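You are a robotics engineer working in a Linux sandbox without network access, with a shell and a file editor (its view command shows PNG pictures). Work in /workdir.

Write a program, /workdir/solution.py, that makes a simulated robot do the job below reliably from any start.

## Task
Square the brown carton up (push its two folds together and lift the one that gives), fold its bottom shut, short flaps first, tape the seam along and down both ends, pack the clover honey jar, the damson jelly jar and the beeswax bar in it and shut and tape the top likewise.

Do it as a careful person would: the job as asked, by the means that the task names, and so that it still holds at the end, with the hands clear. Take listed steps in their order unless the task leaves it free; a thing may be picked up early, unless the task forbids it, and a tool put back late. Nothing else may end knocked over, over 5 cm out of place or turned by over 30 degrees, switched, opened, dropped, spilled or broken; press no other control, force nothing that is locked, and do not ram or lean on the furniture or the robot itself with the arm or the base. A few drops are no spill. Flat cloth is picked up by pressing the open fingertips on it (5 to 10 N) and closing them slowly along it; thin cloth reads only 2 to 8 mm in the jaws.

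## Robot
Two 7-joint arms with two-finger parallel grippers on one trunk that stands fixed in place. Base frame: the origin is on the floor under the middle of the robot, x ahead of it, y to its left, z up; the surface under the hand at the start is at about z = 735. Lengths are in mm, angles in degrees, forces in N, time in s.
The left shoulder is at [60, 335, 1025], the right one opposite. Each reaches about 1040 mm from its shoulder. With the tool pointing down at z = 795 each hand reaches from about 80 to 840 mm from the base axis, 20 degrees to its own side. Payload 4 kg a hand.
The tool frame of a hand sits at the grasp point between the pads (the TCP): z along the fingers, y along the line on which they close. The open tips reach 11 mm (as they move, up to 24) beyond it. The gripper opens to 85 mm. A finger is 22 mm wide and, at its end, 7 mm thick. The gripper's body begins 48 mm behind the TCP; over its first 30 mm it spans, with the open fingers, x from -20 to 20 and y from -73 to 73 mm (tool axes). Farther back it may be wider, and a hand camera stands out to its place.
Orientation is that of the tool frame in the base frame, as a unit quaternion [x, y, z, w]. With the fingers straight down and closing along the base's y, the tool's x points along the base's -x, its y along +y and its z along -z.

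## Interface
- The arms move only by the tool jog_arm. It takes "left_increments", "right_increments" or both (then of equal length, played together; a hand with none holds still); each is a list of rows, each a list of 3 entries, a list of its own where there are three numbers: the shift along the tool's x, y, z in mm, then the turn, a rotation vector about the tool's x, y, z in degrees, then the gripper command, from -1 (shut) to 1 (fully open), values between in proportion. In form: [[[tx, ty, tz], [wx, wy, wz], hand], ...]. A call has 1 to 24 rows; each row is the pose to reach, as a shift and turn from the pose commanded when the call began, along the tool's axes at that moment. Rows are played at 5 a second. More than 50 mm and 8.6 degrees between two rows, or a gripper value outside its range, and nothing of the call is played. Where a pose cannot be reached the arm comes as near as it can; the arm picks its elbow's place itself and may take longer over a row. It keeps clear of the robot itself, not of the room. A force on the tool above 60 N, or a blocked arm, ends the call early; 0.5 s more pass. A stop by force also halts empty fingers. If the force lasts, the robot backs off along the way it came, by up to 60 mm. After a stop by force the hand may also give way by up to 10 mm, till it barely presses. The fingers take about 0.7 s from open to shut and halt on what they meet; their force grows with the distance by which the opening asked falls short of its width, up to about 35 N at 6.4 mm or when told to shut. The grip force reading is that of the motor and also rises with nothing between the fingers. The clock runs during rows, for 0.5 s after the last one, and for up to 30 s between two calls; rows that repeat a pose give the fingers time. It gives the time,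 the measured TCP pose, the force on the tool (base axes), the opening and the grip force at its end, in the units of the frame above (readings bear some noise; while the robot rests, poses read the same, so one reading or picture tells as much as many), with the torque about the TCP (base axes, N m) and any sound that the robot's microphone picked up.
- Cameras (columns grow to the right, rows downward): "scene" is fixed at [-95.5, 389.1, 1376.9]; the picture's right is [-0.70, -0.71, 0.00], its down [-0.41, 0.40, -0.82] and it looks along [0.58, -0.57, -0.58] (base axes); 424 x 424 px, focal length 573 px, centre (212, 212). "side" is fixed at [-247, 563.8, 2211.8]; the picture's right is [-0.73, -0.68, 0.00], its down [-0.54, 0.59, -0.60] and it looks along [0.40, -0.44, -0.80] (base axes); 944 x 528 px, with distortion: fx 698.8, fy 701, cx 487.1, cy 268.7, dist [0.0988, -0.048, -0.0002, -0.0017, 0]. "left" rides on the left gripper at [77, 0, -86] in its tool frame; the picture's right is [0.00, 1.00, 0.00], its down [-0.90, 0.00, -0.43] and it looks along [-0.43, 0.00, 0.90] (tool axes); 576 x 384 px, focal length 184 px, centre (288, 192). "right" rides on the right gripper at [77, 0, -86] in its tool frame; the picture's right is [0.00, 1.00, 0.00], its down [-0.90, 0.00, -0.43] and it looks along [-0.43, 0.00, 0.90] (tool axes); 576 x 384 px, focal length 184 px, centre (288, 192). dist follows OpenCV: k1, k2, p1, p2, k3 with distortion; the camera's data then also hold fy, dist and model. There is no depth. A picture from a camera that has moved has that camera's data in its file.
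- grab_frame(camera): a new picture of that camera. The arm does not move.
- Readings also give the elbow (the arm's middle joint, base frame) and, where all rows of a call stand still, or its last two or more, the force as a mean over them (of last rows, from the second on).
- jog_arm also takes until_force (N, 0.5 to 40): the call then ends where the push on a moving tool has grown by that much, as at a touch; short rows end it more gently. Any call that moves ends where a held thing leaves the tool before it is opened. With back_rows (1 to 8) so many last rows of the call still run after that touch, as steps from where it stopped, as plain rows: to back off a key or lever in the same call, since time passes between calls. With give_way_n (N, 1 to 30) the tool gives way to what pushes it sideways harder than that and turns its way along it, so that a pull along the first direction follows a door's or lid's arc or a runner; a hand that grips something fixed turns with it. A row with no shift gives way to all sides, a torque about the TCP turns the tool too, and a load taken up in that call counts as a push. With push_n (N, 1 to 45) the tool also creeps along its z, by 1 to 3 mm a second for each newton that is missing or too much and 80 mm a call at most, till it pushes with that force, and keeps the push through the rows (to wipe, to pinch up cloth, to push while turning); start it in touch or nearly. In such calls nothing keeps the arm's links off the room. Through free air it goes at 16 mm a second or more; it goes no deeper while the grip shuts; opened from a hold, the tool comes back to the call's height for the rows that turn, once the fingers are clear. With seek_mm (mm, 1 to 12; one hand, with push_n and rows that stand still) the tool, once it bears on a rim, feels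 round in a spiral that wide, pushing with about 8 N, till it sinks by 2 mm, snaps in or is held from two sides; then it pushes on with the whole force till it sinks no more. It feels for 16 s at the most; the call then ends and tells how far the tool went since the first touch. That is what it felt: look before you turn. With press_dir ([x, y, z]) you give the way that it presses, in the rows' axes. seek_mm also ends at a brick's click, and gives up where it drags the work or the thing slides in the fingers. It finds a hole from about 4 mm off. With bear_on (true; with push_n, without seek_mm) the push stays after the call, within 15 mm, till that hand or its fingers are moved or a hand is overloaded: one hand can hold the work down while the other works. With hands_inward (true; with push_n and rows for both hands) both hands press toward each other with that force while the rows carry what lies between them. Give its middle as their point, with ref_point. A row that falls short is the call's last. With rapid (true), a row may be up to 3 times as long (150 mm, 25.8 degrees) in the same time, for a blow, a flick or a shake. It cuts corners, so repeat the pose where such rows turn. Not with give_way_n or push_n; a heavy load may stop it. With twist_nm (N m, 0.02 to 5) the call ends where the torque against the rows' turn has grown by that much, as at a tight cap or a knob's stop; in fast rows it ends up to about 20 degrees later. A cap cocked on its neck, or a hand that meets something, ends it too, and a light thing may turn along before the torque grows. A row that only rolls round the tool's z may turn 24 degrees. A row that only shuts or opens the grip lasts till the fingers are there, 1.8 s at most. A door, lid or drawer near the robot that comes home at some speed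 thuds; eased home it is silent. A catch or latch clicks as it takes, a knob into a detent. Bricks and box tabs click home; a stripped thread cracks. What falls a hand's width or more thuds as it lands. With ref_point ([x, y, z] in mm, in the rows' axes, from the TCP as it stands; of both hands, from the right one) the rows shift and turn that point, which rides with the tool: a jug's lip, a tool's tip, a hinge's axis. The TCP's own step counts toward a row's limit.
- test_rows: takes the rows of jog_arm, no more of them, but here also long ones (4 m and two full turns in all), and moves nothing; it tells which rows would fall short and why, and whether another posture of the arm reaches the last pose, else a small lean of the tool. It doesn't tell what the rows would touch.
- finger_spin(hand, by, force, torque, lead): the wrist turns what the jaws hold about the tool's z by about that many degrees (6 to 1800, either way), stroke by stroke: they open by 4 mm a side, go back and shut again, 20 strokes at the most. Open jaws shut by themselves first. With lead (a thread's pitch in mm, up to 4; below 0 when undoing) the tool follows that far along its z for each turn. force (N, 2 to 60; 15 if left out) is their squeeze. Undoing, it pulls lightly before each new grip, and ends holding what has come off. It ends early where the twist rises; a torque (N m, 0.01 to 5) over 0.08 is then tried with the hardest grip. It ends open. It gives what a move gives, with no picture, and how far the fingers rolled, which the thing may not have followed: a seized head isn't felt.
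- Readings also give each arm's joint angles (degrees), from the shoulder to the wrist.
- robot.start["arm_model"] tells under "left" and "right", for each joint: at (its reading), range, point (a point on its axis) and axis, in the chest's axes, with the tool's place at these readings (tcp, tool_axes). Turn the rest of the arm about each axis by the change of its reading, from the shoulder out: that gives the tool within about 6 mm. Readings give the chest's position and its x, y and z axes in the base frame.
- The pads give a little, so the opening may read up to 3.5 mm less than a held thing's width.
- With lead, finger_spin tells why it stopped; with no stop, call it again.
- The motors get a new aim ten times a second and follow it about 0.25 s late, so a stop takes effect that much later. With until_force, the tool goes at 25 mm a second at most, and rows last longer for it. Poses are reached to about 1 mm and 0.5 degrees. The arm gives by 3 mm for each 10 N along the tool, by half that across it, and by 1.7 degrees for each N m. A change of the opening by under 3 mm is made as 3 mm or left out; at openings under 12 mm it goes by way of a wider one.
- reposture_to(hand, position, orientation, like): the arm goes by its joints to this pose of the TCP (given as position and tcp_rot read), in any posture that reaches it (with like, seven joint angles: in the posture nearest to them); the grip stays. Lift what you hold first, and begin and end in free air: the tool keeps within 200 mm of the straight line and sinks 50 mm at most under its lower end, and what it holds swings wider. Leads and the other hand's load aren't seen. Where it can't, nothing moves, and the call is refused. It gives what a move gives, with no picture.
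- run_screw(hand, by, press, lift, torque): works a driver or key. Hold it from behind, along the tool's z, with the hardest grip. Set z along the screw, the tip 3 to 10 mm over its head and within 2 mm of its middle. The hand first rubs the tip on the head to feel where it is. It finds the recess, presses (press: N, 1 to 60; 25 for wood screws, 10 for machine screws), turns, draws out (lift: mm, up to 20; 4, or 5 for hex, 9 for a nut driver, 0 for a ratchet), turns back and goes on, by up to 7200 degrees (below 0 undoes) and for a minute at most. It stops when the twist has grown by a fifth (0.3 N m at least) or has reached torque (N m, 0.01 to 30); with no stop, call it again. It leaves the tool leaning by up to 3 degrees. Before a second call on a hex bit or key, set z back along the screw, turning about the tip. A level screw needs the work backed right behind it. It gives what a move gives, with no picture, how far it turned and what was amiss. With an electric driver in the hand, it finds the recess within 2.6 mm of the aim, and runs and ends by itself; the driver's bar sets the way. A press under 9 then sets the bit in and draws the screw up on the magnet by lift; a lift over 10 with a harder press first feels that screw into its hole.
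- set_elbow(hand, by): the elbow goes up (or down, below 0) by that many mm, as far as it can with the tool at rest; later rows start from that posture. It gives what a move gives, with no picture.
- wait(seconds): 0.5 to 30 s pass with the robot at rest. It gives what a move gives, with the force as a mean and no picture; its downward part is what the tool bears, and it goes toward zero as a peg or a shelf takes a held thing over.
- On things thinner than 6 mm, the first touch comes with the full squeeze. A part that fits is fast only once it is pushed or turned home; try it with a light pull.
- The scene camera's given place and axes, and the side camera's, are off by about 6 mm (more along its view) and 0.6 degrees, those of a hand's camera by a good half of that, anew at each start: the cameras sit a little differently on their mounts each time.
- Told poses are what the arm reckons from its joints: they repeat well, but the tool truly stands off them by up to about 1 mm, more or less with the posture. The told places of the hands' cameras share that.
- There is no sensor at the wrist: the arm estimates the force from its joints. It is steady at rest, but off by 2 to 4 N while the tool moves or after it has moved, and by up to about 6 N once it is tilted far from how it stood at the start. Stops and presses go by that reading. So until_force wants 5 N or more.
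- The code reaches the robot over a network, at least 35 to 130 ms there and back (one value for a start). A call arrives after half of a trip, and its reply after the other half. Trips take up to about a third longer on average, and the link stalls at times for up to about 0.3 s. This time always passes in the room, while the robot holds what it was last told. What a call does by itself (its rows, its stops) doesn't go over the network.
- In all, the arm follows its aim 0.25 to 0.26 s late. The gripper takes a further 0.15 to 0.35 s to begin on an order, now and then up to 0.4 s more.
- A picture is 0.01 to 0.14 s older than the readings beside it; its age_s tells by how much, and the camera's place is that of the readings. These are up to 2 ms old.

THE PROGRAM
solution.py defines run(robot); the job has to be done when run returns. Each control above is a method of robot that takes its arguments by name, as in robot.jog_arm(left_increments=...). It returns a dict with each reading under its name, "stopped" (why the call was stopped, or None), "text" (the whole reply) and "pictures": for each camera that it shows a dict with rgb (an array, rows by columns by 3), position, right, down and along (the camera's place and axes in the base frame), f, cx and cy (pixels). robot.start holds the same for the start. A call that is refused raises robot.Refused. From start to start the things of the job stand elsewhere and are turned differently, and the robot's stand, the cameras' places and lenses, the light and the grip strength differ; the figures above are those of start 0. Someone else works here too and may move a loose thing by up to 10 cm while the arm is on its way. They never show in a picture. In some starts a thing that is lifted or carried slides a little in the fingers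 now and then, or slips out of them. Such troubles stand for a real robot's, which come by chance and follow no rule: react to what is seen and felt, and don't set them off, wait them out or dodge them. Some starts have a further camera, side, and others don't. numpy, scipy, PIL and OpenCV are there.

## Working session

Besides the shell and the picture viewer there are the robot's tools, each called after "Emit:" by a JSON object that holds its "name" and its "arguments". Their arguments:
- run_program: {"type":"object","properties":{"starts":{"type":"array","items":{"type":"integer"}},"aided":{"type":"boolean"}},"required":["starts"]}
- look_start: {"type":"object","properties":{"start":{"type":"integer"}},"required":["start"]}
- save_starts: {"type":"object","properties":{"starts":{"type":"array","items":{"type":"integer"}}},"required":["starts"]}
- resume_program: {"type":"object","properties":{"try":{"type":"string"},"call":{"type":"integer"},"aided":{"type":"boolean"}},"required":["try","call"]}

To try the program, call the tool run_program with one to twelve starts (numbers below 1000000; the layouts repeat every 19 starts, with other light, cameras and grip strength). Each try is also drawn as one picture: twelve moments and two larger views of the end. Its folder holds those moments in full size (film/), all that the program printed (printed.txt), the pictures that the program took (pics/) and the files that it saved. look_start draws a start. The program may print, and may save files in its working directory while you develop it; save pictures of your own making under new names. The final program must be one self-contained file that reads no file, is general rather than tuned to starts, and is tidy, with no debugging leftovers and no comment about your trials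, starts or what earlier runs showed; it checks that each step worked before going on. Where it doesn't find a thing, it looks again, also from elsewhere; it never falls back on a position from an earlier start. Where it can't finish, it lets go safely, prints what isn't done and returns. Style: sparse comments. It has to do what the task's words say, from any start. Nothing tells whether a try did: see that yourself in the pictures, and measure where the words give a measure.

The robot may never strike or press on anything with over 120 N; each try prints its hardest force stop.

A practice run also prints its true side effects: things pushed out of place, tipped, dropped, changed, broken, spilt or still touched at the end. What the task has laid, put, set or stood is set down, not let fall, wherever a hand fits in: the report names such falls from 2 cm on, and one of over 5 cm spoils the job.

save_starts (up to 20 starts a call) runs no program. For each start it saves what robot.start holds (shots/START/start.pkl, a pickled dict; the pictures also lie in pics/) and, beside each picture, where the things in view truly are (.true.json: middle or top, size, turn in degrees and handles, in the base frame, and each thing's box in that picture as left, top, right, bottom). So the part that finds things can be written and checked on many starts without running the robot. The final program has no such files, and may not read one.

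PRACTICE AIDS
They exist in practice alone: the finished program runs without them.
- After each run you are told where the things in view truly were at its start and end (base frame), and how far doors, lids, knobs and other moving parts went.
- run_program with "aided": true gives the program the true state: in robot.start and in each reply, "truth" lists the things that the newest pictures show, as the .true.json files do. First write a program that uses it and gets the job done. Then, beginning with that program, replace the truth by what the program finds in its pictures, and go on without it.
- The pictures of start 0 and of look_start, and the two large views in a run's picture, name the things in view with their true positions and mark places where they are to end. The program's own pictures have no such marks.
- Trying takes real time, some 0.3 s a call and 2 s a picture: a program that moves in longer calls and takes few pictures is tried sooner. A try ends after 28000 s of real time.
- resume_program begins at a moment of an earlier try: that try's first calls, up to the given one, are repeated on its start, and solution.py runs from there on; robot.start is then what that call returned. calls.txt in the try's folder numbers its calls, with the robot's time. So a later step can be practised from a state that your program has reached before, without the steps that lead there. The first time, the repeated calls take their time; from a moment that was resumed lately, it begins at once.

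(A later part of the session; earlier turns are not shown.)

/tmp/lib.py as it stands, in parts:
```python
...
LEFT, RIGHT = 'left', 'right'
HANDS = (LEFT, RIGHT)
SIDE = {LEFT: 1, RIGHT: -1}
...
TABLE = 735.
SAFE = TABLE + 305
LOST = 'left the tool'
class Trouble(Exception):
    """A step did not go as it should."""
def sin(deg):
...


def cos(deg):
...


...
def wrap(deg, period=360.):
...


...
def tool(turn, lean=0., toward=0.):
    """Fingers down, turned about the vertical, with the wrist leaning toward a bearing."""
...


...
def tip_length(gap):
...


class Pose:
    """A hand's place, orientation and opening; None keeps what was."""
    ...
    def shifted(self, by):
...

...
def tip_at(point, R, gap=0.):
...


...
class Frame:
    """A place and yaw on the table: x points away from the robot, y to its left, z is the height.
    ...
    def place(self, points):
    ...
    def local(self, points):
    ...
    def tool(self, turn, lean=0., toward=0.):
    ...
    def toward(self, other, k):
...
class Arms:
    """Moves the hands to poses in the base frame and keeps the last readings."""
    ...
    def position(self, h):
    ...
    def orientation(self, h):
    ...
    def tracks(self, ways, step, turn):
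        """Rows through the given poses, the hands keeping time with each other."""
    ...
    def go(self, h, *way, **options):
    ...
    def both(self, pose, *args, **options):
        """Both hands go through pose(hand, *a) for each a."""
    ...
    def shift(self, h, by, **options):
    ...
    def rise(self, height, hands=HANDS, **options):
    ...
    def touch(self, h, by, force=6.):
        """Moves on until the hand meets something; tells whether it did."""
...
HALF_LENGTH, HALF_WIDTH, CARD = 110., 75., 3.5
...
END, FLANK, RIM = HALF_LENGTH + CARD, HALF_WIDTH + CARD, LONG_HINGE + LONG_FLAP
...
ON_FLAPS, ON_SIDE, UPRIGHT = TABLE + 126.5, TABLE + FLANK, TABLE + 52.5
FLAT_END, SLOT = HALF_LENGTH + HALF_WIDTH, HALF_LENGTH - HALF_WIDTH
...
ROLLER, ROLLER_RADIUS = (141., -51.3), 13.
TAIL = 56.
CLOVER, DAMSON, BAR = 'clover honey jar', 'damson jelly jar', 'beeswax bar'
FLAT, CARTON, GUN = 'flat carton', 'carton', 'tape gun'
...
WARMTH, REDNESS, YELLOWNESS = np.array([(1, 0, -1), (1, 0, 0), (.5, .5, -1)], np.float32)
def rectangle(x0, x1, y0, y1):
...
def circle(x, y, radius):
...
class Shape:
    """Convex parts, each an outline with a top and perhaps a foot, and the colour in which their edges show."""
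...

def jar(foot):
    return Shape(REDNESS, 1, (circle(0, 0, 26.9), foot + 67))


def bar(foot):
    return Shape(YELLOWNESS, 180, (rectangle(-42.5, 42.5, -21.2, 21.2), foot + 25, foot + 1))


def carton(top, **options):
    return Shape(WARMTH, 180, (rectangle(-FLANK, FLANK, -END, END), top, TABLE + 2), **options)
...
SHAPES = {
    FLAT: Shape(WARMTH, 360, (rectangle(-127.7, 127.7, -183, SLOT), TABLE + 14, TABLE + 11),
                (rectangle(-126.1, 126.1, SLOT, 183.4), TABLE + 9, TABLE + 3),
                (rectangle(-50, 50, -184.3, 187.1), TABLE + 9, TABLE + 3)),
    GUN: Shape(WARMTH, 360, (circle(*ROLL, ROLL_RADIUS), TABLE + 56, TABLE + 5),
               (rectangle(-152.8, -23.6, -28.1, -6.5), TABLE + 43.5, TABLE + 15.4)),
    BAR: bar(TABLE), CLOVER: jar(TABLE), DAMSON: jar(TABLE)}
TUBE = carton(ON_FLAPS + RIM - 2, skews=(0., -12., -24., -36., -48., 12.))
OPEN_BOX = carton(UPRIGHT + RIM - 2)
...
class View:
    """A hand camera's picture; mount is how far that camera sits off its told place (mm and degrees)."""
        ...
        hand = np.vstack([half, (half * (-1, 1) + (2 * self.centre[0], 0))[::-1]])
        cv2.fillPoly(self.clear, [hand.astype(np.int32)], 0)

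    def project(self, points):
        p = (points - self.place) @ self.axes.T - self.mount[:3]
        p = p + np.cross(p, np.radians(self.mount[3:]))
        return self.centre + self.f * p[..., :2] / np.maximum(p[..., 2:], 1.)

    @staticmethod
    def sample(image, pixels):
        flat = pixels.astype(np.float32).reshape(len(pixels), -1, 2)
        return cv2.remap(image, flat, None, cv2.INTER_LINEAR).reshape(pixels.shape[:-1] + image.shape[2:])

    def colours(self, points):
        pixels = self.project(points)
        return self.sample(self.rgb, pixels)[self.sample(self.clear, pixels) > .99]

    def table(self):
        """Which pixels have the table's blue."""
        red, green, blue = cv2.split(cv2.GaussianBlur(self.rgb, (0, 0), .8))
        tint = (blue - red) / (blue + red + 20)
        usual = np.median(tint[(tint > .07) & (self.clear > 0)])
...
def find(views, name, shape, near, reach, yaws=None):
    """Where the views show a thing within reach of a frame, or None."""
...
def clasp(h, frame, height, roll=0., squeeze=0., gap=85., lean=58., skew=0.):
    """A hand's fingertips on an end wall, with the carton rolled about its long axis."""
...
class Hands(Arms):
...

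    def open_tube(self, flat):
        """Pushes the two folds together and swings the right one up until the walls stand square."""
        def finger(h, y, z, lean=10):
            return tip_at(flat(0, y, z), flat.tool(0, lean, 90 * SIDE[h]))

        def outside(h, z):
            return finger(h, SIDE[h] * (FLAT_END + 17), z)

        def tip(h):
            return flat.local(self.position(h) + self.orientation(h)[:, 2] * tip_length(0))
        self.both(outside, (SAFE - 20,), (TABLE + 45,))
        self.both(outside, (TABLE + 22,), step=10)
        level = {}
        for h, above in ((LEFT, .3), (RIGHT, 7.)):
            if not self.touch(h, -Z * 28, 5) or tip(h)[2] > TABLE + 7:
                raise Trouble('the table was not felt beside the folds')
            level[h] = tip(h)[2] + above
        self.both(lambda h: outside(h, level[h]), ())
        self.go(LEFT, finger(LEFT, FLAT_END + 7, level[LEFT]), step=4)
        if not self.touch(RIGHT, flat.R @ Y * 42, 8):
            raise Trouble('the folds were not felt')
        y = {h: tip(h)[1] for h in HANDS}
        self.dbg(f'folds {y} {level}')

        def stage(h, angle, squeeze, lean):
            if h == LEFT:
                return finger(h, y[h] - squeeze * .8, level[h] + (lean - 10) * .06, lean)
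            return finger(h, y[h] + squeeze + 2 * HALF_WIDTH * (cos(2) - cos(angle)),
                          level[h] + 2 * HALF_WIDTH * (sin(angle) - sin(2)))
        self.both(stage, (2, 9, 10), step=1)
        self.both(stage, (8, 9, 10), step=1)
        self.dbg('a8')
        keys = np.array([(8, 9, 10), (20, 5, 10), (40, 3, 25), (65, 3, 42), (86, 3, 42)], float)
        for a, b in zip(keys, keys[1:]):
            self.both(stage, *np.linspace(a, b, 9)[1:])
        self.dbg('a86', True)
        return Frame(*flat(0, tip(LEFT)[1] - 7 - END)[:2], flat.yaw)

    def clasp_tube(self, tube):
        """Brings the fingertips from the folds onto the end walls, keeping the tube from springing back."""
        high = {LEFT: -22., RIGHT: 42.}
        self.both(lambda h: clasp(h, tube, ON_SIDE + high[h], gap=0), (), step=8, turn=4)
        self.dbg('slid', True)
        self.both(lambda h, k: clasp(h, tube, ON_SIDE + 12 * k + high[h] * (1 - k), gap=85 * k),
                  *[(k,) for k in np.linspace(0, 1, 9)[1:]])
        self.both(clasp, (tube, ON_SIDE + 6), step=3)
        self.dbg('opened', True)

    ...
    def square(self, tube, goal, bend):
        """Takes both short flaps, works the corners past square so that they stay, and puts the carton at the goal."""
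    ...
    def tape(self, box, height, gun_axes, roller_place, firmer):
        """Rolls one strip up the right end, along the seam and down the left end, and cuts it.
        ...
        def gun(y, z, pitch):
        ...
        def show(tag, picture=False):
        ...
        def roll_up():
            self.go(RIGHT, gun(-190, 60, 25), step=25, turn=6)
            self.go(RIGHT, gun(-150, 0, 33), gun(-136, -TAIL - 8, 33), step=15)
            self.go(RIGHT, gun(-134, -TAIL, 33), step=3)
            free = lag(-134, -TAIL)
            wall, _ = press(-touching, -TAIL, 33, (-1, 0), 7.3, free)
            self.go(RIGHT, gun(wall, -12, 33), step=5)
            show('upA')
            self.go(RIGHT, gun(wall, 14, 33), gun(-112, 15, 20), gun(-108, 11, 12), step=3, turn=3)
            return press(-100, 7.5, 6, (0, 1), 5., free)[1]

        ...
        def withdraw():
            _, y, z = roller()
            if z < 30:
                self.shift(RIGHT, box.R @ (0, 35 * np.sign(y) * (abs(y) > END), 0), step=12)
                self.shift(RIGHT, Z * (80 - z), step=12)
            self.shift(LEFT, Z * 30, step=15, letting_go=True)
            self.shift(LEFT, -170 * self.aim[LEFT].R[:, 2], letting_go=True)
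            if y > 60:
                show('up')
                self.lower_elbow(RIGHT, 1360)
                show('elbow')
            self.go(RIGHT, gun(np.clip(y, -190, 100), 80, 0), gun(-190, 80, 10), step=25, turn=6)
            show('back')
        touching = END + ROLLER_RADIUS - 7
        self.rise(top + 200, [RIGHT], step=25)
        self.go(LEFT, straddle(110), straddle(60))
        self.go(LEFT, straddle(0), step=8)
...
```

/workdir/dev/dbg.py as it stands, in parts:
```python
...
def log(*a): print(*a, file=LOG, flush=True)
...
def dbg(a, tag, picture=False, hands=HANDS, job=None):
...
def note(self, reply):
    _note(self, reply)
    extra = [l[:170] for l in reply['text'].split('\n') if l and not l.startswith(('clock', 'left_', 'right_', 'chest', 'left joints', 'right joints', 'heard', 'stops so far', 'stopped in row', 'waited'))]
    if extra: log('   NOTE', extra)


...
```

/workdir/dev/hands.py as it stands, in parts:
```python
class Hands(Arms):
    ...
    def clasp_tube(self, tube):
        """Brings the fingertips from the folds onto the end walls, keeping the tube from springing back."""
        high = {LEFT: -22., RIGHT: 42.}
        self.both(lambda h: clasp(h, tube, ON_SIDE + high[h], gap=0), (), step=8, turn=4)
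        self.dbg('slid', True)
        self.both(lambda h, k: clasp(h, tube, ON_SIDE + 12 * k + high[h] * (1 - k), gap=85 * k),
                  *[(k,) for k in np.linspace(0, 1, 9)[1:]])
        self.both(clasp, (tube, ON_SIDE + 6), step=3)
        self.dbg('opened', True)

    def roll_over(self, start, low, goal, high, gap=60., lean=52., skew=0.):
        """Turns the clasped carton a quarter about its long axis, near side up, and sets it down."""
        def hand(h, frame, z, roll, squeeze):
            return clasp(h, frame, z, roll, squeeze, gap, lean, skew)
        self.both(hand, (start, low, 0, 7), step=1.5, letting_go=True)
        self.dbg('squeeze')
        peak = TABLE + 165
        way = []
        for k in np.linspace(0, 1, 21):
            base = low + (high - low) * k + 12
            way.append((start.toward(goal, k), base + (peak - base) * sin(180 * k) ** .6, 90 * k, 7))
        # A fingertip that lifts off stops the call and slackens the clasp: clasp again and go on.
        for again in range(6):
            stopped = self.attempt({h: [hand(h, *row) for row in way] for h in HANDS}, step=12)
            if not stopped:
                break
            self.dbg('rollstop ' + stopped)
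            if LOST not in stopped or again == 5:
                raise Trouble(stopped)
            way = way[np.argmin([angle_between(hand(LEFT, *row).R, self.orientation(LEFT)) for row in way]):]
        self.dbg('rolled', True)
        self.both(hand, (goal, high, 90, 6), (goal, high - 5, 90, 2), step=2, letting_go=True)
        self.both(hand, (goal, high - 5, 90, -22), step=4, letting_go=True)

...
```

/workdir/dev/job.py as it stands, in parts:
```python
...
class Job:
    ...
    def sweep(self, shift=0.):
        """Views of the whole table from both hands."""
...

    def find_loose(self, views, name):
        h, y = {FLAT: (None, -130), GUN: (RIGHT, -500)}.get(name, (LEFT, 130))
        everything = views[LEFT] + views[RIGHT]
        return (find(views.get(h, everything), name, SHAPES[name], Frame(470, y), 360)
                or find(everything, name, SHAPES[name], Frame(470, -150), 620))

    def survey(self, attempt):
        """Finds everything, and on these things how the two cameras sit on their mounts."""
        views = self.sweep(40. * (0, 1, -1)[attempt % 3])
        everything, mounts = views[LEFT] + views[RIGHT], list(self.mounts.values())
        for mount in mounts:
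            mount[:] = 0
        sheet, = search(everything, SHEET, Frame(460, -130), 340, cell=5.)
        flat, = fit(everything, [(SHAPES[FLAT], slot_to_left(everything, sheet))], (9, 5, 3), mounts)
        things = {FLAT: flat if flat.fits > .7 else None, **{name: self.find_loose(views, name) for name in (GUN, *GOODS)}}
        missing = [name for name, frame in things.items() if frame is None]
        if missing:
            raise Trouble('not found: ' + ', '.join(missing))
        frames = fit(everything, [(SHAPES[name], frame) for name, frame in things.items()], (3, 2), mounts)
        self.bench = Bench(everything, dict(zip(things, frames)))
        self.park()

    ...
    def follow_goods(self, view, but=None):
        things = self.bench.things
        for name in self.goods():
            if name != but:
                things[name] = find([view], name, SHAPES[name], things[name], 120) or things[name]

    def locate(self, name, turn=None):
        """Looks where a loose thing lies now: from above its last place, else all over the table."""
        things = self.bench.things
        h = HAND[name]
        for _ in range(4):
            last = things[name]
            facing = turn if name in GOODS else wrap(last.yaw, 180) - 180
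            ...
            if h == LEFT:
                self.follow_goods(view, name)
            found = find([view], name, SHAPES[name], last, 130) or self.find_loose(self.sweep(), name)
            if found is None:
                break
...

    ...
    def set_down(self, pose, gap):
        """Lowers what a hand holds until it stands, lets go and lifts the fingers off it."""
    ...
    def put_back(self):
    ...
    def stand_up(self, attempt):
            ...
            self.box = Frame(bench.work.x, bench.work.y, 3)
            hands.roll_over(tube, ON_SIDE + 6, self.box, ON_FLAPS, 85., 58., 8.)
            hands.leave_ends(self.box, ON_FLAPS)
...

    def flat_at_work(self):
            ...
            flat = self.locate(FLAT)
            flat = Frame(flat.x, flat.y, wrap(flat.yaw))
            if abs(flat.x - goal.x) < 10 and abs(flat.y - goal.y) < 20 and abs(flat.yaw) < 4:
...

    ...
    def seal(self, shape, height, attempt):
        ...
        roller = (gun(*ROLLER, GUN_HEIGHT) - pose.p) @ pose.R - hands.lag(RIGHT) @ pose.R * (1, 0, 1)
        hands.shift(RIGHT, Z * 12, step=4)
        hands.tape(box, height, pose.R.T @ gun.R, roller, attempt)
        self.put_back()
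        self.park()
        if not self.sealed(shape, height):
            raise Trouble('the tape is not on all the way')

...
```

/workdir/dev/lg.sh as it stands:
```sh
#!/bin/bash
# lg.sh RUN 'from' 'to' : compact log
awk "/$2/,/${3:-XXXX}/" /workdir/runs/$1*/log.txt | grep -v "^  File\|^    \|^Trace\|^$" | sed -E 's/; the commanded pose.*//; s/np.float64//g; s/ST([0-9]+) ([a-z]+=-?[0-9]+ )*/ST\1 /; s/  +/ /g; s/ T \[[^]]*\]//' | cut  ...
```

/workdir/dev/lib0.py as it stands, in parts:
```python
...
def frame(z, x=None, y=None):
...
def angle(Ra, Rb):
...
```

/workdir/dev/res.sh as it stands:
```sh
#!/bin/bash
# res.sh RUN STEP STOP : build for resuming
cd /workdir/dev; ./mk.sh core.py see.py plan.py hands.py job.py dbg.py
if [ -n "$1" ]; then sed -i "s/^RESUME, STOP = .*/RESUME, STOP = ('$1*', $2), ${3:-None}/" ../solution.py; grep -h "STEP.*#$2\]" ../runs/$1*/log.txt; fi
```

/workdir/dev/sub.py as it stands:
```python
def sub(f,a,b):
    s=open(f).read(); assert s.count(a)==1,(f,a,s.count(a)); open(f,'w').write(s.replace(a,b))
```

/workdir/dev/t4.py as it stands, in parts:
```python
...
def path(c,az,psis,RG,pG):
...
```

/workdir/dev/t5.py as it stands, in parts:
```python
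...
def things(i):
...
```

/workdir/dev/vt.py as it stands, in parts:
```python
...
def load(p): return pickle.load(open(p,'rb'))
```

```bash
cd /workdir/dev; python - <<'E'
from sub import sub
sub('hands.py', """            self.go(RIGHT, gun(-190, 60, 25), step=25, turn=6)
            self.go(RIGHT, gun(-150, 0, 33), gun(-136, -TAIL - 8, 33), step=15)
""", """            self.shift(RIGHT, Z * 12, step=4)
            self.go(RIGHT, self.aim[RIGHT].shifted(Z * 33), beside, step=20, turn=7)
            self.go(RIGHT, gun(-136, -TAIL - 8, 33), step=15)
""")
sub('hands.py', """            self.go(RIGHT, gun(np.clip(y, -190, 100), 80, 0), gun(-190, 80, 10), step=25, turn=6)
            show('back')
        touching = END + ROLLER_RADIUS - 7
        self.rise(top + 200, [RIGHT], step=25)
""", """            if y > -END:
                self.go(RIGHT, gun(min(y, 100), 80, 0), gun(-160, 60, 10), step=25, turn=6)
            self.go(RIGHT, beside, step=25, turn=6)
            show('back')
        touching, beside = END + ROLLER_RADIUS - 7, gun(-205, TABLE + 80 - top, 30)
""")
sub('hands.py', """            if z < 30:
                self.shift(RIGHT, box.R @ (0, 35 * np.sign(y) * (abs(y) > END), 0), step=12)
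                self.shift(RIGHT, Z * (80 - z), step=12)
""", """            if z < 30:
                self.shift(RIGHT, box.R @ (0, 35 * np.sign(y) * (abs(y) > END), 0), step=12)
                self.shift(RIGHT, Z * ((80 - z) if y > -END else 20), step=12)
""")
sub('job.py', """        hands.shift(RIGHT, Z * 12, step=4)
        hands.tape(box, height, pose.R.T @ gun.R, roller, attempt)
        self.put_back()
""", """        hands.tape(box, height, pose.R.T @ gun.R, roller, attempt)
        hands.go(RIGHT, Pose(pose.p + Z * 45, pose.R), Pose(pose.p + Z * 25), step=20, turn=7)
        self.set_down(pose, pose.gap)
""")
sub('dbg.py', "    if extra: log('   NOTE', extra)", "    if extra: log('   NOTE', extra)\n    if reply['stopped'] and LOST in reply['stopped']: log('   LOST', reply['clock'], reply['stopped'][:32], sys._getframe(3).f_code.co_name, sys._getframe(4).f_code.co_name, sys._getframe(5).f_code.co_name)")
E
cat core.py see.py plan.py hands.py > /tmp/lib.py; cat > y2.py <<'E'
import sys; sys.path.insert(0,'/tmp')
from lib import *
a=Arms.__new__(Arms)
for name,start,low,goal,high,gap,lean,skew in (('tube',Frame(445,-205,3),ON_SIDE+6,Frame(445,-205,3),ON_FLAPS,85,58,8),('r1',Frame(445,-205,27),ON_FLAPS,Frame(445,-250,12),ON_SIDE,60,52,0),('r2',Frame(445,-250,12),ON_SIDE,Frame(445,-205,25),UPRIGHT,60,52,0)):
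    def hand(h, frame, z, roll, squeeze): return clasp(h, frame, z, roll, squeeze, gap, lean, skew)
    way=[]
    for k in np.linspace(0,1,21):
        base=low+(high-low)*k+12
        way.append((start.toward(goal,k),base+(TABLE+165-base)*sin(180*k)**.6,90*k,7))
    a.aim={h:hand(h,start,low,0,7) for h in HANDS}
    print(name,[(s,len(a.tracks({h:[hand(h,*r) for r in way] for h in HANDS},s,8.)[LEFT])) for s in (12,15,18,22)])
E
python y2.py
```

```text
tube [(12, 24), (15, 22), (18, 22), (22, 22)]
r1 [(12, 24), (15, 22), (18, 22), (22, 22)]
r2 [(12, 28), (15, 25), (18, 23), (22, 23)]
```

```bash
cd /workdir/dev; python - <<'E'
from sub import sub
sub('hands.py', """        def hand(h, frame, z, roll, squeeze):
            return clasp(h, frame, z, roll, squeeze, gap, lean, skew)
        self.both(hand, (start, low, 0, 7), step=1.5, letting_go=True)
""", """        def hand(h, frame, z, roll, squeeze, spread=4.):
            return clasp(h, frame, z, roll, squeeze, gap + spread, lean, skew)
        self.both(hand, (start, low, 0, 7, 0.), step=1.5, letting_go=True)
""")
sub('hands.py', "for h in HANDS}, step=12)\n            if not stopped", "for h in HANDS}, step=18)\n            if not stopped")
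sub('hands.py', "gap=85 * k),", "gap=81 * k),")
sub('hands.py', "self.both(clasp, (tube, ON_SIDE + 6), step=3)", "self.both(clasp, (tube, ON_SIDE + 6, 0, 0, 81), step=3)")
sub('job.py', "ON_FLAPS, 85., 58., 8.)", "ON_FLAPS, 81., 58., 8.)")
E
grep -h "STEP" ../runs/058_start28/log.txt ../runs/058_start29/log.txt | cut -c1-70; python - <<'E'
import cv2, numpy as np
a=[cv2.imread(f'/workdir/runs/058_start28/{n}.png') for n in ('d027_trouble','d024_right','d029_right')]
a=[cv2.resize(x,(int(x.shape[1]*384/x.shape[0]),384)) for x in a]
cv2.imwrite('/workdir/v/a.png',np.hstack(a))
E
```

```text
[STEP find the things #0] t=0.0 n=None
[STEP make room #1] t=43.9 n=22
[STEP open the carton #2] t=191.9 n=107
[STEP find the things #0] t=0.0 n=None
[STEP make room #1] t=28.2 n=20
[STEP open the carton #2] t=98.5 n=64
[STEP square it up #3] t=198.8 n=110
[STEP fold the bottom #4] t=244.0 n=127
[STEP tape the bottom #5] t=303.2 n=142
[STEP turn the carton upright #6] t=466.9 n=216
[STEP pack the clover honey jar #7] t=537.8 n=247
[STEP pack the damson jelly jar #8] t=585.6 n=275
[STEP pack the beeswax bar #9] t=637.3 n=304
[STEP fold the top #10] t=689.1 n=333
[STEP tape the top #11] t=746.7 n=352
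[STEP put the tape gun back #12] t=910.7 n=422
```

View /workdir/v/a.png

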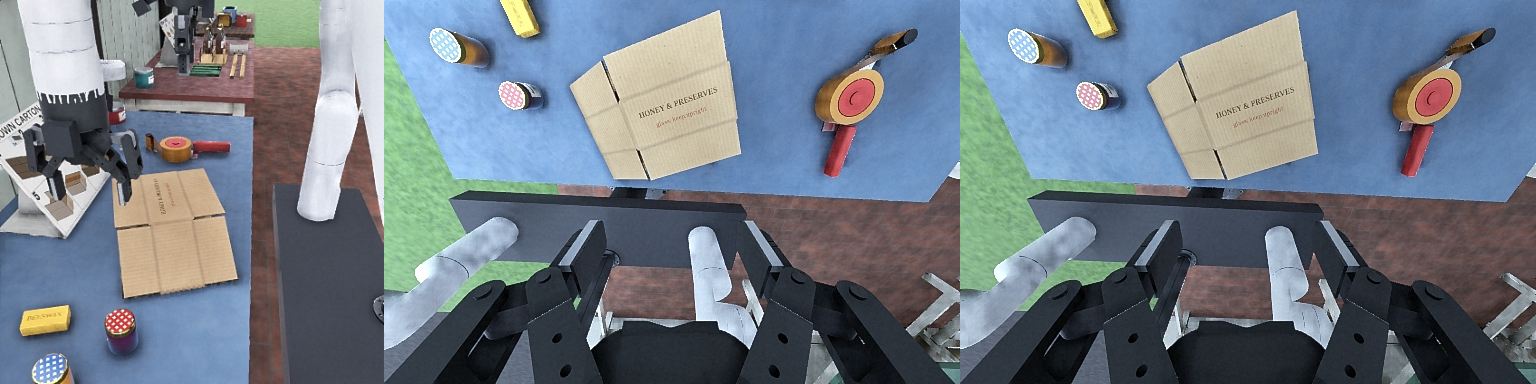

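```bash
cd /workdir/dev; python - <<'E'
from sub import sub
sub('see.py', '''def jar(foot):
    return Shape(REDNESS, 1, (circle(0, 0, 26.9), foot + 67))


def bar(foot):
    return Shape(YELLOWNESS, 180, (rectangle(-42.5, 42.5, -21.2, 21.2), foot + 25, foot + 1))


''', '''class Sprung(Shape):
    """The carton lying on a long wall, sprung back to the frame's first angle."""

    def __init__(self, angle):
        (right, top), (left, _) = self.section(angle)[2:]
        super().__init__(WARMTH, 360, (rectangle(-127, 127, right, left), TABLE + top))
        self.folds = (angle,)

    @staticmethod
    def section(angle):
        y, z = 2 * HALF_WIDTH * cos(angle), 2 * HALF_WIDTH * sin(angle) + 7
        return [(FLAT_END + 1, 4), (-SLOT, 2), (1 - SLOT - y, z), (FLAT_END - y, z)]

    def at(self, frame):
        return [frame.place([(x, y, TABLE + z) for x in (-127, 127) for y, z in self.section(frame.folds[0])])]


''')
sub('see.py', '''    BAR: bar(TABLE), CLOVER: jar(TABLE), DAMSON: jar(TABLE)}
''', '''    BAR: Shape(YELLOWNESS, 180, (rectangle(-42.5, 42.5, -21.2, 21.2), TABLE + 25, TABLE + 1)),
    **dict.fromkeys((CLOVER, DAMSON), Shape(REDNESS, 1, (circle(0, 0, 26.9), TABLE + 67)))}
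SPRUNG = [Sprung(angle) for angle in (12, 20, 28, 36, 44)]
''')
open('see.py','a').write('''

def find_loose(views, name, near, reach):
    """Like find, for a thing that lies on the table; the flat carton may also have sprung half open."""
    frames = [find(views, name, SHAPES[name], near, reach)]
    if name == FLAT and not (frames[0] and frames[0].fits > .85):
        frames += [find(views, CARTON, shape, near, reach) for shape in SPRUNG]
    return max(filter(None, frames), key=lambda frame: frame.fits, default=None)
''')
sub('job.py', '''    def find_loose(self, views, name):
        h, y = {FLAT: (None, -130), GUN: (RIGHT, -500)}.get(name, (LEFT, 130))
        everything = views[LEFT] + views[RIGHT]
        return (find(views.get(h, everything), name, SHAPES[name], Frame(470, y), 360)
                or find(everything, name, SHAPES[name], Frame(470, -150), 620))
''', '''    @staticmethod
    def find_anywhere(views, name):
        h, y = {FLAT: (None, -130), GUN: (RIGHT, -500)}.get(name, (LEFT, 130))
        everything = views[LEFT] + views[RIGHT]
        return find_loose(views.get(h, everything), name, Frame(470, y), 360) or find_loose(everything, name, Frame(470, -150), 620)
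''')
sub('job.py', "**{name: self.find_loose(views, name) for", "**{name: self.find_anywhere(views, name) for")
sub('job.py', "things[name] = find([view], name, SHAPES[name], things[name], 120) or things[name]", "things[name] = find_loose([view], name, things[name], 120) or things[name]")
sub('job.py', "found = find([view], name, SHAPES[name], last, 130) or self.find_loose(self.sweep(), name)", "found = find_loose([view], name, last, 130) or self.find_anywhere(self.sweep(), name)")
sub('job.py', "flat = Frame(flat.x, flat.y, wrap(flat.yaw))", "flat = Frame(flat.x, flat.y, wrap(flat.yaw), 0, *flat.folds)")
s=open('hands.py').read()
a=s.index("    def open_tube"); b=s.index("    def clasp_tube")
s=s[:a]+'''    def open_tube(self, flat):
        """Pushes the two folds together and swings the right one up until the walls stand square."""
        def finger(h, y, z, lean=10):
            return tip_at(flat(0, y, z), flat.tool(0, lean, 90 * SIDE[h]))

        def outside(h, z):
            return finger(h, SIDE[h] * (FLAT_END + 17), z + (h == RIGHT) * 2 * HALF_WIDTH * sin(sprung))

        def tip(h):
            return flat.local(self.position(h) + self.orientation(h)[:, 2] * tip_length(0))

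        def table_level(h):
            if not self.touch(h, -Z * 28, 5) or tip(h)[2] > TABLE + 7:
                raise Trouble('the table was not felt beside the folds')
            return tip(h)[2]

        def stage(h, angle):
            squeeze, lean = np.interp(angle, (8, 20, 40), (9, 5, 3)), np.interp(angle, (20, 40, 65), (10, 25, 42))
            if h == LEFT:
                return finger(h, y[h] - squeeze * .8, level[h] + (lean - 10) * .06, lean)
            return finger(h, y[h] + squeeze + 2 * HALF_WIDTH * (cos(2) - cos(angle)),
                          level[h] + 2 * HALF_WIDTH * (sin(angle) - sin(2)))
        sprung = flat.folds[0] * (flat.folds[0] > 6)
        self.both(outside, (SAFE - 20,), (TABLE + 45,))
        self.both(outside, (TABLE + 22,), step=10)
        level = {LEFT: table_level(LEFT) + .3}
        level[RIGHT] = (level[LEFT] if sprung else table_level(RIGHT)) + 7
        self.both(lambda h: outside(h, level[h]), ())
        self.go(LEFT, finger(LEFT, FLAT_END + 7, level[LEFT]), step=4)
        if not sprung and not self.touch(RIGHT, flat.R @ Y * 42, 8):
            raise Trouble('the folds were not felt')
        y = {LEFT: FLAT_END + 9, RIGHT: -FLAT_END - 1} if sprung else {h: tip(h)[1] for h in HANDS}
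        self.dbg(f'folds {y} {level}')
        self.both(stage, (max(2, sprung),), step=1 + sprung / 10)
        self.both(stage, (max(8, sprung),), step=1)
        self.dbg('a8')
        self.both(stage, *[(angle,) for angle in np.r_[9.5:20:1.5, 20:86.1:2.75] if angle > sprung])
        self.dbg('a86', True)
        return Frame(*flat(0, tip(LEFT)[1] - 7 - END)[:2], flat.yaw)

'''+s[b:]
open('hands.py','w').write(s)
E
cat core.py see.py plan.py hands.py > /tmp/lib.py; cat > y3.py <<'E'
import sys,pickle,glob,time; sys.path.insert(0,'/tmp')
from lib import *
for n in (22,23,24,25,26,29,32,50,59):
    f=glob.glob(f'/workdir/runs/058_start28/d{n:03d}_*.pkl')[0]; D=pickle.load(open(f,'rb'))
    v=View(D['pic'],D['mount'],D['gap']); t=time.time()
    T={x['name']:x for x in D['truth']}; c=T.get('brown carton'); 
    if not c: continue
    tr=Frame(*Frame(*c['centre'][:2],c['yaw']+90)(0,-75)[:2],c['yaw']+90)
    r=find_loose([v],FLAT,Frame(445,-280),130)
    print(n,'true %.0f %.0f %.0f'%(tr.x,tr.y,tr.yaw),T.get('brown carton left wall',{}).get('now'),'found',r and '%.1f %.1f %.1f a %.1f fits %.2f seen %.2f'%(r.x,r.y,r.yaw,r.folds[0],r.fits,r.seen),'%.1fs'%(time.time()-t), [ (round(q.fits,2),round(q.yaw),round(q.folds[0])) if q else None for q in [find([v],FLAT,SHAPES[FLAT],Frame(445,-280),130)]+[find([v],CARTON,s,Frame(445,-280),130) for s in SPRUNG]])
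E
python y3.py
```

```text
22 true 430 -312 34 2.0 found 429.6 -312.4 34.2 a 0.0 fits 1.00 seen 1.00 0.2s [(np.float64(1.0), 34, 0), (np.float64(0.52), -57, 16), (np.float64(0.5), 125, 26), (np.float64(0.51), 125, 28), (np.float64(0.54), 125, 37), (np.float64(0.57), -57, 43)]
23 true 443 -281 4 2.0 found 441.4 -281.3 3.5 a 0.0 fits 1.00 seen 1.00 0.1s [(np.float64(1.0), 4, 0), (np.float64(0.54), 94, 9), (np.float64(0.52), 94, 16), (np.float64(0.52), -87, 21), (np.float64(0.53), -87, 37), (np.float64(0.52), -87, 42)]
24 true 439 -178 21 37.2 found 436.8 -178.6 20.4 a 38.1 fits 0.86 seen 1.00 1.2s [(np.float64(0.57), 20, 0), (np.float64(0.54), -159, 1), None, (np.float64(0.86), 20, 38), (np.float64(0.86), 20, 38), (np.float64(0.86), 20, 38)]
25 true 439 -178 21 37.2 found 436.9 -177.9 20.4 a 37.4 fits 0.87 seen 1.00 1.2s [None, (np.float64(0.58), -160, -3), (np.float64(0.87), 20, 37), (np.float64(0.87), 20, 37), (np.float64(0.87), 20, 38), (np.float64(0.87), 20, 38)]
26 true 439 -178 21 37.2 found 437.0 -178.4 20.4 a 38.0 fits 0.86 seen 1.00 1.1s [(np.float64(0.6), -159, 0), (np.float64(0.54), -159, 1), None, (np.float64(0.86), 20, 38), (np.float64(0.85), 20, 38), (np.float64(0.85), 20, 38)]
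29 true 439 -178 21 37.2 found 436.8 -178.3 20.4 a 38.1 fits 0.86 seen 1.00 1.2s [(np.float64(0.57), 20, 0), (np.float64(0.55), -159, 1), None, (np.float64(0.86), 20, 38), (np.float64(0.86), 20, 38), (np.float64(0.86), 20, 38)]
32 true 439 -178 21 37.2 found 433.4 -176.0 20.2 a 34.6 fits 0.68 seen 0.88 1.2s [None, None, (np.float64(0.52), -70, 14), (np.float64(0.68), 20, 35), (np.float64(0.65), 20, 38), (np.float64(0.61), -70, 53)]
50 true 439 -178 21 37.2 found 451.7 -231.8 20.3 a 59.1 fits 0.80 seen 0.84 1.1s [None, (np.float64(0.54), 110, 12), (np.float64(0.56), 110, 4), (np.float64(0.65), 110, 25), (np.float64(0.63), 110, 26), (np.float64(0.8), 20, 59)]
59 true 439 -178 21 37.2 found 449.3 -206.9 20.3 a 44.1 fits 0.98 seen 0.39 1.2s [None, (np.float64(0.54), -70, 17), (np.float64(0.54), -70, 18), (np.float64(0.54), -70, 18), (np.float64(0.98), 20, 44), (np.float64(0.98), 20, 44)]
```

```bash
cd /workdir/dev; grep -h "find flat carton" ../runs/05[578]*/log.txt | grep -o "fits [0-9.]*" | sort | uniq -c | head -8 | tr '\n' ';'; python - <<'E'
from sub import sub
sub('see.py', '''    if name == FLAT and not (frames[0] and frames[0].fits > .85):
        frames += [find(views, CARTON, shape, near, reach) for shape in SPRUNG]
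    return''', '''    if name == FLAT and not (frames[0] and frames[0].fits > .85):
        frames += [find(views, CARTON, shape, near, reach) for shape in SPRUNG]
        frames = [frame for frame in frames if frame and frame.fits > .66]
    return''')
E
./res.sh 058_start28 2 6
```

```text
      1 fits 0.51;      1 fits 0.52;      1 fits 0.90;      2 fits 0.93;      1 fits 0.95;      1 fits 0.96;      3 fits 0.97;     11 fits 0.98;[STEP open the carton #2] t=191.9 n=107
```

Emit:
{"name": "resume_program", "arguments": {"try": "058_start28", "call": 150, "aided": true}}

```text
start 28: the program ran to its end; ended at 771 s after 209 calls; force stops 0; side effects: none; picture: runs/059_start28/film.png
truly, at the start (base frame, mm): brown carton middle [388.0, -250.0, 737.0], turned -56.0 degrees; clover honey jar middle [478.0, -9.0, 768.0], turned 118.0 degrees; brown carton inside top [352.0, -276.0, 813.0], turned -56.0 degrees; damson jelly jar middle [334.0, -8.0, 768.0], turned 57.0 degrees; beeswax bar middle [634.0, 49.0, 747.0], turned -162.0 degrees; brown carton left top flap middle [439.0, -173.0, 743.0], turned to 0.0 degrees (shut 90.0, open 0.0); brown carton back wall middle [473.0, -374.0, 746.0], turned to 178.0 degrees (shut 90.0, open 0.0); brown carton back bottom flap middle [400.0, -424.0, 746.0], turned to 0.0 degrees (shut 90.0, open 0.0); brown carton right bottom flap middle [423.0, -451.0, 739.0], turned to -0.0 degrees (shut 90.0, open 0.0); brown carton left wall middle [369.0, -221.0, 743.0], turned to 2.0 degrees (shut 90.0, open 0.0); brown carton front top flap middle [462.0, -200.0, 737.0], turned to 0.0 degrees (shut 90.0, open 0.0); brown carton back top flap middle [547.0, -324.0, 746.0], turned to 0.0 degrees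 (shut 90.0, open 0.0); red tape gun middle [472.0, -614.0, 764.0], turned -11.0 degrees; brown carton left bottom flap middle [299.0, -270.0, 743.0], turned to 0.0 degrees (shut 90.0, open 0.0); brown carton front bottom flap middle [315.0, -301.0, 737.0], turned to 0.0 degrees (shut 90.0, open 0.0); carton leaflet middle [784.0, -342.0, 868.0], turned -91.0 degrees
truly, at the end (base frame, mm): brown carton middle [376.0, -238.0, 861.0], turned -63.0 degrees; clover honey jar middle [540.0, 234.0, 768.0], turned 118.0 degrees; brown carton inside top [444.0, -203.0, 906.0], turned -63.0 degrees; damson jelly jar middle [460.0, 134.0, 768.0], turned 57.0 degrees; beeswax bar middle [620.0, 115.0, 747.0], turned -162.0 degrees; brown carton right bottom flap middle [480.0, -270.0, 908.0], turned to 90.4 degrees (shut 90.0, open 0.0); brown carton right wall middle [496.0, -305.0, 861.0], turned to 88.0 degrees (shut 90.0, open 0.0); brown carton front bottom flap middle [410.0, -220.0, 912.0], turned to 90.3 degrees (shut 90.0, open 0.0); brown carton left bottom flap middle [411.0, -140.0, 908.0], turned to 90.2 degrees (shut 90.0, open 0.0); brown carton back bottom flap middle [481.0, -190.0, 912.0], turned to 90.3 degrees (shut 90.0, open 0.0); brown carton left wall middle [395.0, -105.0, 861.0], turned to 88.0 degrees (shut 90.0, open 0.0); brown carton right top flap middle [496.0, -305.0, 777.0], turned to -0.0 degrees (shut 90.0, open 0.0); red tape gun middle [463.0, -619.0, 764.0], turned 4.0 degrees; brown carton back wall middle [515.0, -173.0, 861.0], turned to 92.0 degrees (shut 90.0, open 0.0); brown carton left top flap middle [395.0, -105.0, 777.0], turned to -0.0 degrees (shut 90.0, open 0.0); brown carton front top flap middle [376.0, -237.0, 773.0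], turned to 0.8 degrees (shut 90.0, open 0.0)
truly, parts that move: brown carton left top flap turns from 90 (shut) to 0 (open) degrees: 0 at the start, 0 to 0 on the way, -0 at the end; brown carton back wall turns from 90 (shut) to 0 (open) degrees: 178 at the start, 45.7 to 178 on the way, 92 at the end; brown carton back bottom flap turns from 90 (shut) to 0 (open) degrees: 0 at the start, -0.4 to 90.3 on the way, 90.3 at the end; brown carton right bottom flap turns from 90 (shut) to 0 (open) degrees: -0 at the start, -0 to 149.6 on the way, 90.4 at the end; brown carton left wall turns from 90 (shut) to 0 (open) degrees: 2 at the start, 2 to 134.3 on the way, 88 at the end; brown carton front top flap turns from 90 (shut) to 0 (open) degrees: 0 at the start, 0 to 1.4 on the way, 0.8 at the end; brown carton back top flap turns from 90 (shut) to 0 (open) degrees: 0 at the start, 0 to 1 on the way, 0.5 at the end; brown carton left bottom flap turns from 90 (shut) to 0 (open) degrees: 0 at the start, 0 to 149.1 on the way, 90.2 at the end
Trouble at "open the carton": the carton does not stand
Done.
real 717
```

```bash
cd /workdir/dev; ./lg.sh 059 'STEP open' 'STEP square' 200 | grep -vE "find (clover|damson|bees)" | sed -E 's/\| (clover|damson|beeswax|red) [^|]*//g' | grep -vE "^ [lr] .*85\.[0-9] .* 8[34] (5[0-9]|8[0-9])$" | cut -c1-140; ./lg.sh 059 'straddle' 'TAPE' 150 | grep -E "^\[|LOST|NOTE| r " | cut -c1-120 | awk '/^\[/{printf "\n%s", $0; next}{printf " %s", $0}' | sed -E 's/lag \[[^]]*\] //' | cut -c1-190 | grep -vE "missing" 
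```

```text
[STEP open the carton #2] t=289.4 n=107
 ST1 | brown [412, -108, 737] -69 0 
 ST2 | box [ 433. -164. 784.5] 20.6 | brown [412, -108, 737] -69 0 
 find flat carton 479.7 -201.3 -70.1 sk 0.0 fits 0.57 seen 0.49
 find carton 483.2 -196.6 -69.8 sk 0.0 fits 0.65 seen 0.52 folds [13.1 12. ]
 find carton 483.2 -196.6 -69.8 sk 0.0 fits 0.66 seen 0.52 folds [13.2 20. ]
 find carton 478.0 -193.9 -69.8 sk 0.0 fits 0.51 seen 0.54 folds [29. 28.]
 find carton 433.7 -175.2 20.3 sk 0.0 fits 0.81 seen 0.60 folds [34. 36.]
 find carton 452.0 -197.9 -69.7 sk -0.0 fits 0.73 seen 0.57 folds [51.8 44. ]
 ST3 | brown [412, -108, 737] -69 0 
 find flat carton None
 find carton 482.2 -219.9 -69.5 sk -0.0 fits 0.51 seen 0.68 folds [14.8 12. ]
 find carton None
 find carton 436.9 -178.5 20.4 sk -0.0 fits 0.81 seen 1.00 folds [38.2 28. ]
 find carton 436.9 -178.5 20.4 sk 0.0 fits 0.81 seen 1.00 folds [38.2 36. ]
 find carton 436.9 -178.5 20.4 sk -0.0 fits 0.81 seen 1.00 folds [38.2 44. ]
[press] t=309.9 n=119
 l [402.7 -86. 770.8] lag [ 0.6 -1.3 5.8] F [-0.1 3.4 9.4] 0.0 29 49 -29 99 36 29 84
 r [ 473.2 -272.9 770. ] lag [ 1.5 -0.7 5. ] F [-1.5 1. 12.5] 0.0 -38 61 -63 108 55 52 149
[parked] t=323.3 n=125
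 l [ 470. 129.9 1065.4] lag [ 0. -0.1 0.4] F [1. 0.3 1.6] 85.2 10 22 -25 78 9 82 56
 ST4 | brown [444, -185, 737] -88 0 
 find flat carton 446.4 -260.7 2.3 sk -0.0 fits 0.76 seen 1.00
 find carton 444.7 -259.3 1.9 sk 0.0 fits 0.96 seen 1.00 folds [ 7.3 12. ]
 find carton None
 find carton None
 find carton None
 find carton None
[press] t=340.0 n=132
 l [ 441.7 -158.9 769. ] lag [0.2 0.4 4. ] F [0.3 2.4 7.2] 0.0 30 59 -36 78 34 44 107
 r [ 448.2 -360. 771. ] lag [ 0.2 -0.8 6. ] F [-1.7 0.6 12.7] 0.0 -51 57 -60 114 53 45 145
[parked] t=349.4 n=136
 l [ 470.1 129.7 1065.1] lag [ 0.1 -0.3 0.1] F [1.1 0. 1. ] 84.8 10 22 -25 77 9 82 56
 r [ 470.7 -470. 1065.8] lag [0.7 0. 0.8] F [-0.6 2.9 -0.9] 85.2 -53 25 -53 81 20 84 91
 ST5 | brown [446, -203, 737] -89 0 
 find flat carton 445.9 -278.9 0.7 sk -0.0 fits 0.80 seen 1.00
 find carton 444.6 -277.8 0.3 sk -0.0 fits 0.95 seen 1.00 folds [ 6.7 12. ]
 find carton 501.9 -331.8 -90.0 sk 0.0 fits 0.55 seen 0.63 folds [ 8.5 20. ]
 find carton None
 find carton None
 find carton None
[folds {'left': 194.0, 'right': -186.0} {'left': (735.6803435349344), 'right': (742.6803435349344)}] t=368.2 n=145
 l [444.3 -82.1 759.4] lag [ 0.8 -0.5 -0. ] F [0.1 0. 1.8] 0.0 23 55 -36 89 35 39 110
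 r [ 446.3 -484. 784. ] lag [ 0.4 -0.1 0. ] F [-0.2 1.7 -0.5] 0.0 -68 64 -70 106 59 61 155
[a8] t=373.5 n=147
 l [444.2 -86.6 759.8] lag [0.7 0.2 0.4] F [1. 1.7 0.7] 0.0 23 56 -36 88 35 40 109
 r [ 445.3 -458. 781.7] lag [-0.4 -0.4 -0.3] F [ 0. 1.3 -1.6] 0.0 -65 64 -70 108 59 59 151
[a86] t=381.2 n=149
 l [443.8 -70.1 755.8] lag [ 0.4 -0.1 0.3] F [1.1 1. 1.6] 0.0 -3 65 -47 109 43 2 121
 r [ 444.6 -326.1 910.4] lag [-0.3 -0.6 -0.4] F [-0.4 0.5 -1.9] 0.0 -55 49 -82 108 43 65 139
[slid] t=388.5 n=151
 l [431.7 -66.4 795.6] lag [0.4 0.5 0.2] F [ 1.4 -0.5 0.4] 0.0 0 89 -35 132 36 -82 127
 r [ 432.9 -346.7 859.7] lag [-0. -0.2 0.3] F [0.5 2.6 1.8] 0.0 -99 108 -80 120 37 39 151
[opened] t=391.9 n=153
 l [436.7 -76.6 821.4] lag [-0.4 0. -0.2] F [-0.3 1.5 1.3] 81.6 1 84 -38 133 32 -81 126
 r [ 438.5 -336.9 820.8] lag [-0.1 -0.2 -0.8] F [1. 2.5 1.4] 81.3 -99 112 -76 118 40 38 154
[squeeze] t=393.5 n=154
 l [437.6 -84.3 821.5] lag [ 0.5 -0.7 -0.1] F [-1.5 0.2 2.4] 81.6 2 84 -39 132 31 -81 126
 r [ 438.3 -329.9 821.2] lag [-0.3 -0.2 -0.4] F [1.4 0.9 2.6] 81.3 -98 112 -76 119 40 37 154
[rolled] t=398.5 n=155
 l [440. -83.5 871.4] lag [-0.4 -0.1 0.3] F [0. 0.5 0.8] 85.2 -16 68 -62 106 -16 16 79
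 r [ 452.7 -326. 886.8] lag [-0.5 0.4 -0.3] F [0.2 4.2 2.4] 85.2 -61 72 -65 89 6 74 88
[parked] t=410.9 n=161
 l [ 469.9 129.9 1065. ] lag [-0.1 -0.1 0. ] F [0.4 0. 1.7] 85.2 9 22 -27 77 10 82 56
 ST6 | brown [446, -206, 737] -90 0 
 find carton None
 ST7 | brown [446, -206, 737] -90 0 
 find carton 448.4 -243.6 0.9 sk -0.7 fits 0.52 seen 1.00
 ST8 | brown [446, -206, 737] -90 0 
 find carton None
[trouble] t=419.8 n=170
 l [ 469.9 130. 1065. ] lag [-0.1 0. 0. ] F [ 0. -0.1 0.7] 85.2 9 22 -27 77 10 82 56
 r [ 394.1 -244.6 1157.6] lag [-0.3 -0.1 0.6] F [ 0.4 0.3 -0.9] 85.2 -13 6 -31 81 3 94 -16
 ST9 | brown [446, -206, 737] -90 0 
<run_path>.Trouble: the carton does not stand
[parked] t=425.3 n=173
 l [ 469.9 129.9 1065. ] lag [-0.1 -0.1 0. ] F [-0.2 0. 0.8] 85.2 9 22 -27 77 10 82 56
 r [ 470.3 -470.6 1065.7] lag [ 0.3 -0.6 0.7] F [ 1.5 2.3 -1.3] 85.2 -54 26 -55 81 21 84 90
 ST10 | brown [446, -206, 737] -90 0 
 ST11 | brown [446, -206, 737] -90 0 
 find carton None
 ST12 | brown [446, -206, 737] -90 0 
 find carton 449.9 -272.6 0.9 sk -1.6 fits 0.55 seen 1.00
 ST13 | brown [446, -206, 737] -90 0 
 find flat carton 445.6 -281.7 0.5 sk -0.0 fits 0.86 seen 1.00
[folds {'left': (196.1672845293088), 'right': (-188.2282294060348)} {'left': (735.7719763606461), 'right': (742.3887623063924)}] t=455.7 n=1
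 l [444.7 -81.5 760. ] lag [0. 0. 0.] F [0.1 1.3 0.5] 0.0 23 55 -36 88 35 40 109
 r [ 447.3 -474.1 766.5] lag [0. 0. 0.] F [-1.4 -1.4 -0.3] 0.0 -65 63 -66 107 59 56 154
[a8] t=461.9 n=194
 l [445.1 -82.3 760. ] lag [1.1 6.3 0.5] F [-1.5 12.8 6.7] 0.0 23 56 -36 88 35 41 109
 r [ 447.5 -471.4 782.4] lag [ 0.3 -7.6 0.6] F [ -0.7 -11.8 1.9] 0.0 -65 62 -67 107 57 58 155
[a86] t=469.6 n=196
 l [444.3 -72.5 755.6] lag [ 0.5 -0.6 0. ] F [0.2 1. 2.9] 0.0 -3 64 -47 109 44 2 120
 r [ 445.1 -332.7 910.4] lag [-0.9 -1. -0.1] F [-0.1 -0.5 -0.2] 0.0 -55 46 -79 108 40 64 144
[slid] t=476.9 n=198
 l [431.5 -69.2 795.3] lag [-0.2 0.2 -0.1] F [-0.3 2.2 1.5] 0.0 2 88 -34 132 36 -84 125
 r [ 433.4 -349.7 859.3] lag [-0.6 -0.8 -0.1] F [-0.1 0.6 3. ] 0.0 -99 106 -78 119 32 39 156
[opened] t=480.1 n=200
 l [437.4 -79.4 822.6] lag [-0.1 -0.3 1. ] F [-0.3 2.6 3.8] 81.9 2 84 -37 133 32 -82 124
 r [ 439.2 -340.4 821.2] lag [-0.5 -1.3 -0.4] F [ 2.3 -1.2 1.7] 81.6 -98 110 -75 117 35 38 159
[squeeze] t=482.2 n=201
 l [439.1 -81.5 820.6] lag [ 1.5 4.6 -1. ] F [-2. 11.5 2.7] 82.8 3 84 -38 132 31 -82 124
 r [ 440.2 -338.9 821. ] lag [ 0.5 -6.8 -0.6] F [ 1.5 -7.3 1. ] 82.8 -98 110 -74 117 35 37 158
[rolled] t=487.3 n=202
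 l [442. -78.5 869.3] lag [ 1.6 4.9 -1.8] F [-2.3 14.6 -1.1] 83.1 -17 68 -62 106 -14 16 77
 r [ 454.3 -334.3 886. ] lag [ 1.1 -7.9 -1.1] F [ 0.8 -10.5 1.6] 86.0 -61 70 -61 88 3 75 90
[parked] t=499.9 n=208
 l [ 470.2 130.3 1065. ] lag [0.2 0.3 0. ] F [0. 0. 0.6] 85.2 9 22 -26 77 10 82 56
 r [ 470.1 -470.1 1065.4] lag [ 0.1 -0.1 0.4] F [ 1.3 3. -2.1] 85.2 -54 26 -55 81 21 84 90
 ST14 | box [ 441.5 -203.5 861. ] 13.2 | brown [367, -184, 861] -76 90 
 find carton 441.9 -203.8 13.4 sk -28.9 fits 0.75 seen 1.00
[STEP square it up #3] t=503.9 n=211

[straddle] t=646.5 n=263
[upA roller [ -0.9 -125.5 -15.6]] t=664.2 n=271 rip rip  r [ 550.8 -430.8 1038.4] F [ 3. -4.7 -4.2] 21.9 -70 92 -131 95 66 82 160
[half roller [ 1.2 -25.7 13.4]] t=680.0 n=276 rip rip rip  r [ 460.9 -240.4 1114.4] F [ 2.1 -1.5 8.7] 21.9 -60 52 -133 122 76 76 124
[mid roller [ 0.6 38.6 13.2]] t=691.1 n=280 rip rip  r [ 423.5 -164.1 1114.7] F [ 3.5 -0.9 6.2] 21.9 -50 36 -129 124 75 74 112
[elbow roller [ 0.1 38.5 13. ]] t=692.7 n=281  r [ 423.1 -164.2 1114.5] F [ 2.8 -2.1 8. ] 21.9 -36 46 -131 124 79 92 106
[endtop roller [ -0.2 101.4 12.9]] t=696.1 n=282 rip rip  r [ 384.7 -83.1 1111.5] F [ 2. -0.9 3.9] 21.9 -15 29 -112 119 75 88 99
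[wallB roller [ 0. 124.1 -58.1]] t=708.4 n=287 rip  r [336.7 16.5 999.1] F [ 0.2 6. -2.1] 21.9 59 39 -44 111 76 99 89
[cut-40 roller [ -0.1 124.8 -57.7]] t=710.7 n=288 snap  r [ 350.9 -11.5 1021.3] F [ 0. 4.8 -5.6] 21.9 48 27 -49 117 74 86 89
[up roller [ 1.2 169.7 40.4]] t=717.0 n=291  r [ 349.9 -8.3 1135.8] F [ 1.8 -0.9 -3.9] 21.9 30 7 -55 107 59 73 110
[elbow roller [ 0.3 169.6 39.8]] t=719.7 n=292  r [ 350.3 -8.7 1135.3] F [ 0.7 -0.5 -3.7] 21.9 17 37 -102 106 80 111 96
[back roller [ 0.8 -204.7 -98.3]] t=727.4 n=294  r [ 585.1 -498.5 958.6] F [ 1. 0.7 -1.9] 21.9 -63 106 -142 87 81 96 172
[set] t=737.9 n=297  r [ 419.3 -640.3 763.9] F [ 2.3 0.9 -1.3] 21.9 -112 108 -96 122 106 59 -4
[parked] t=753.5 n=303  r [ 470.3 -470.2 1065.6] F [ 1.2 0.6 -1.3] 84.8 -54 26 -56 81 21 84 89
[parked] t=764.8 n=311  r [ 469.9 -469.2 1065.7] F [ 1.8 1.3 -1.9] 84.8 -52 24 -51 81 19 83 92
[parked] t=771.3 n=316  r [ 469.5 -469.2 1064.7] F [ 0.5 2.6 -2.5] 84.8 -52 25 -52 81 19 83 91
[TAPE [(1.0), (1.0), (1.0)]] t=771.3 n=316
```

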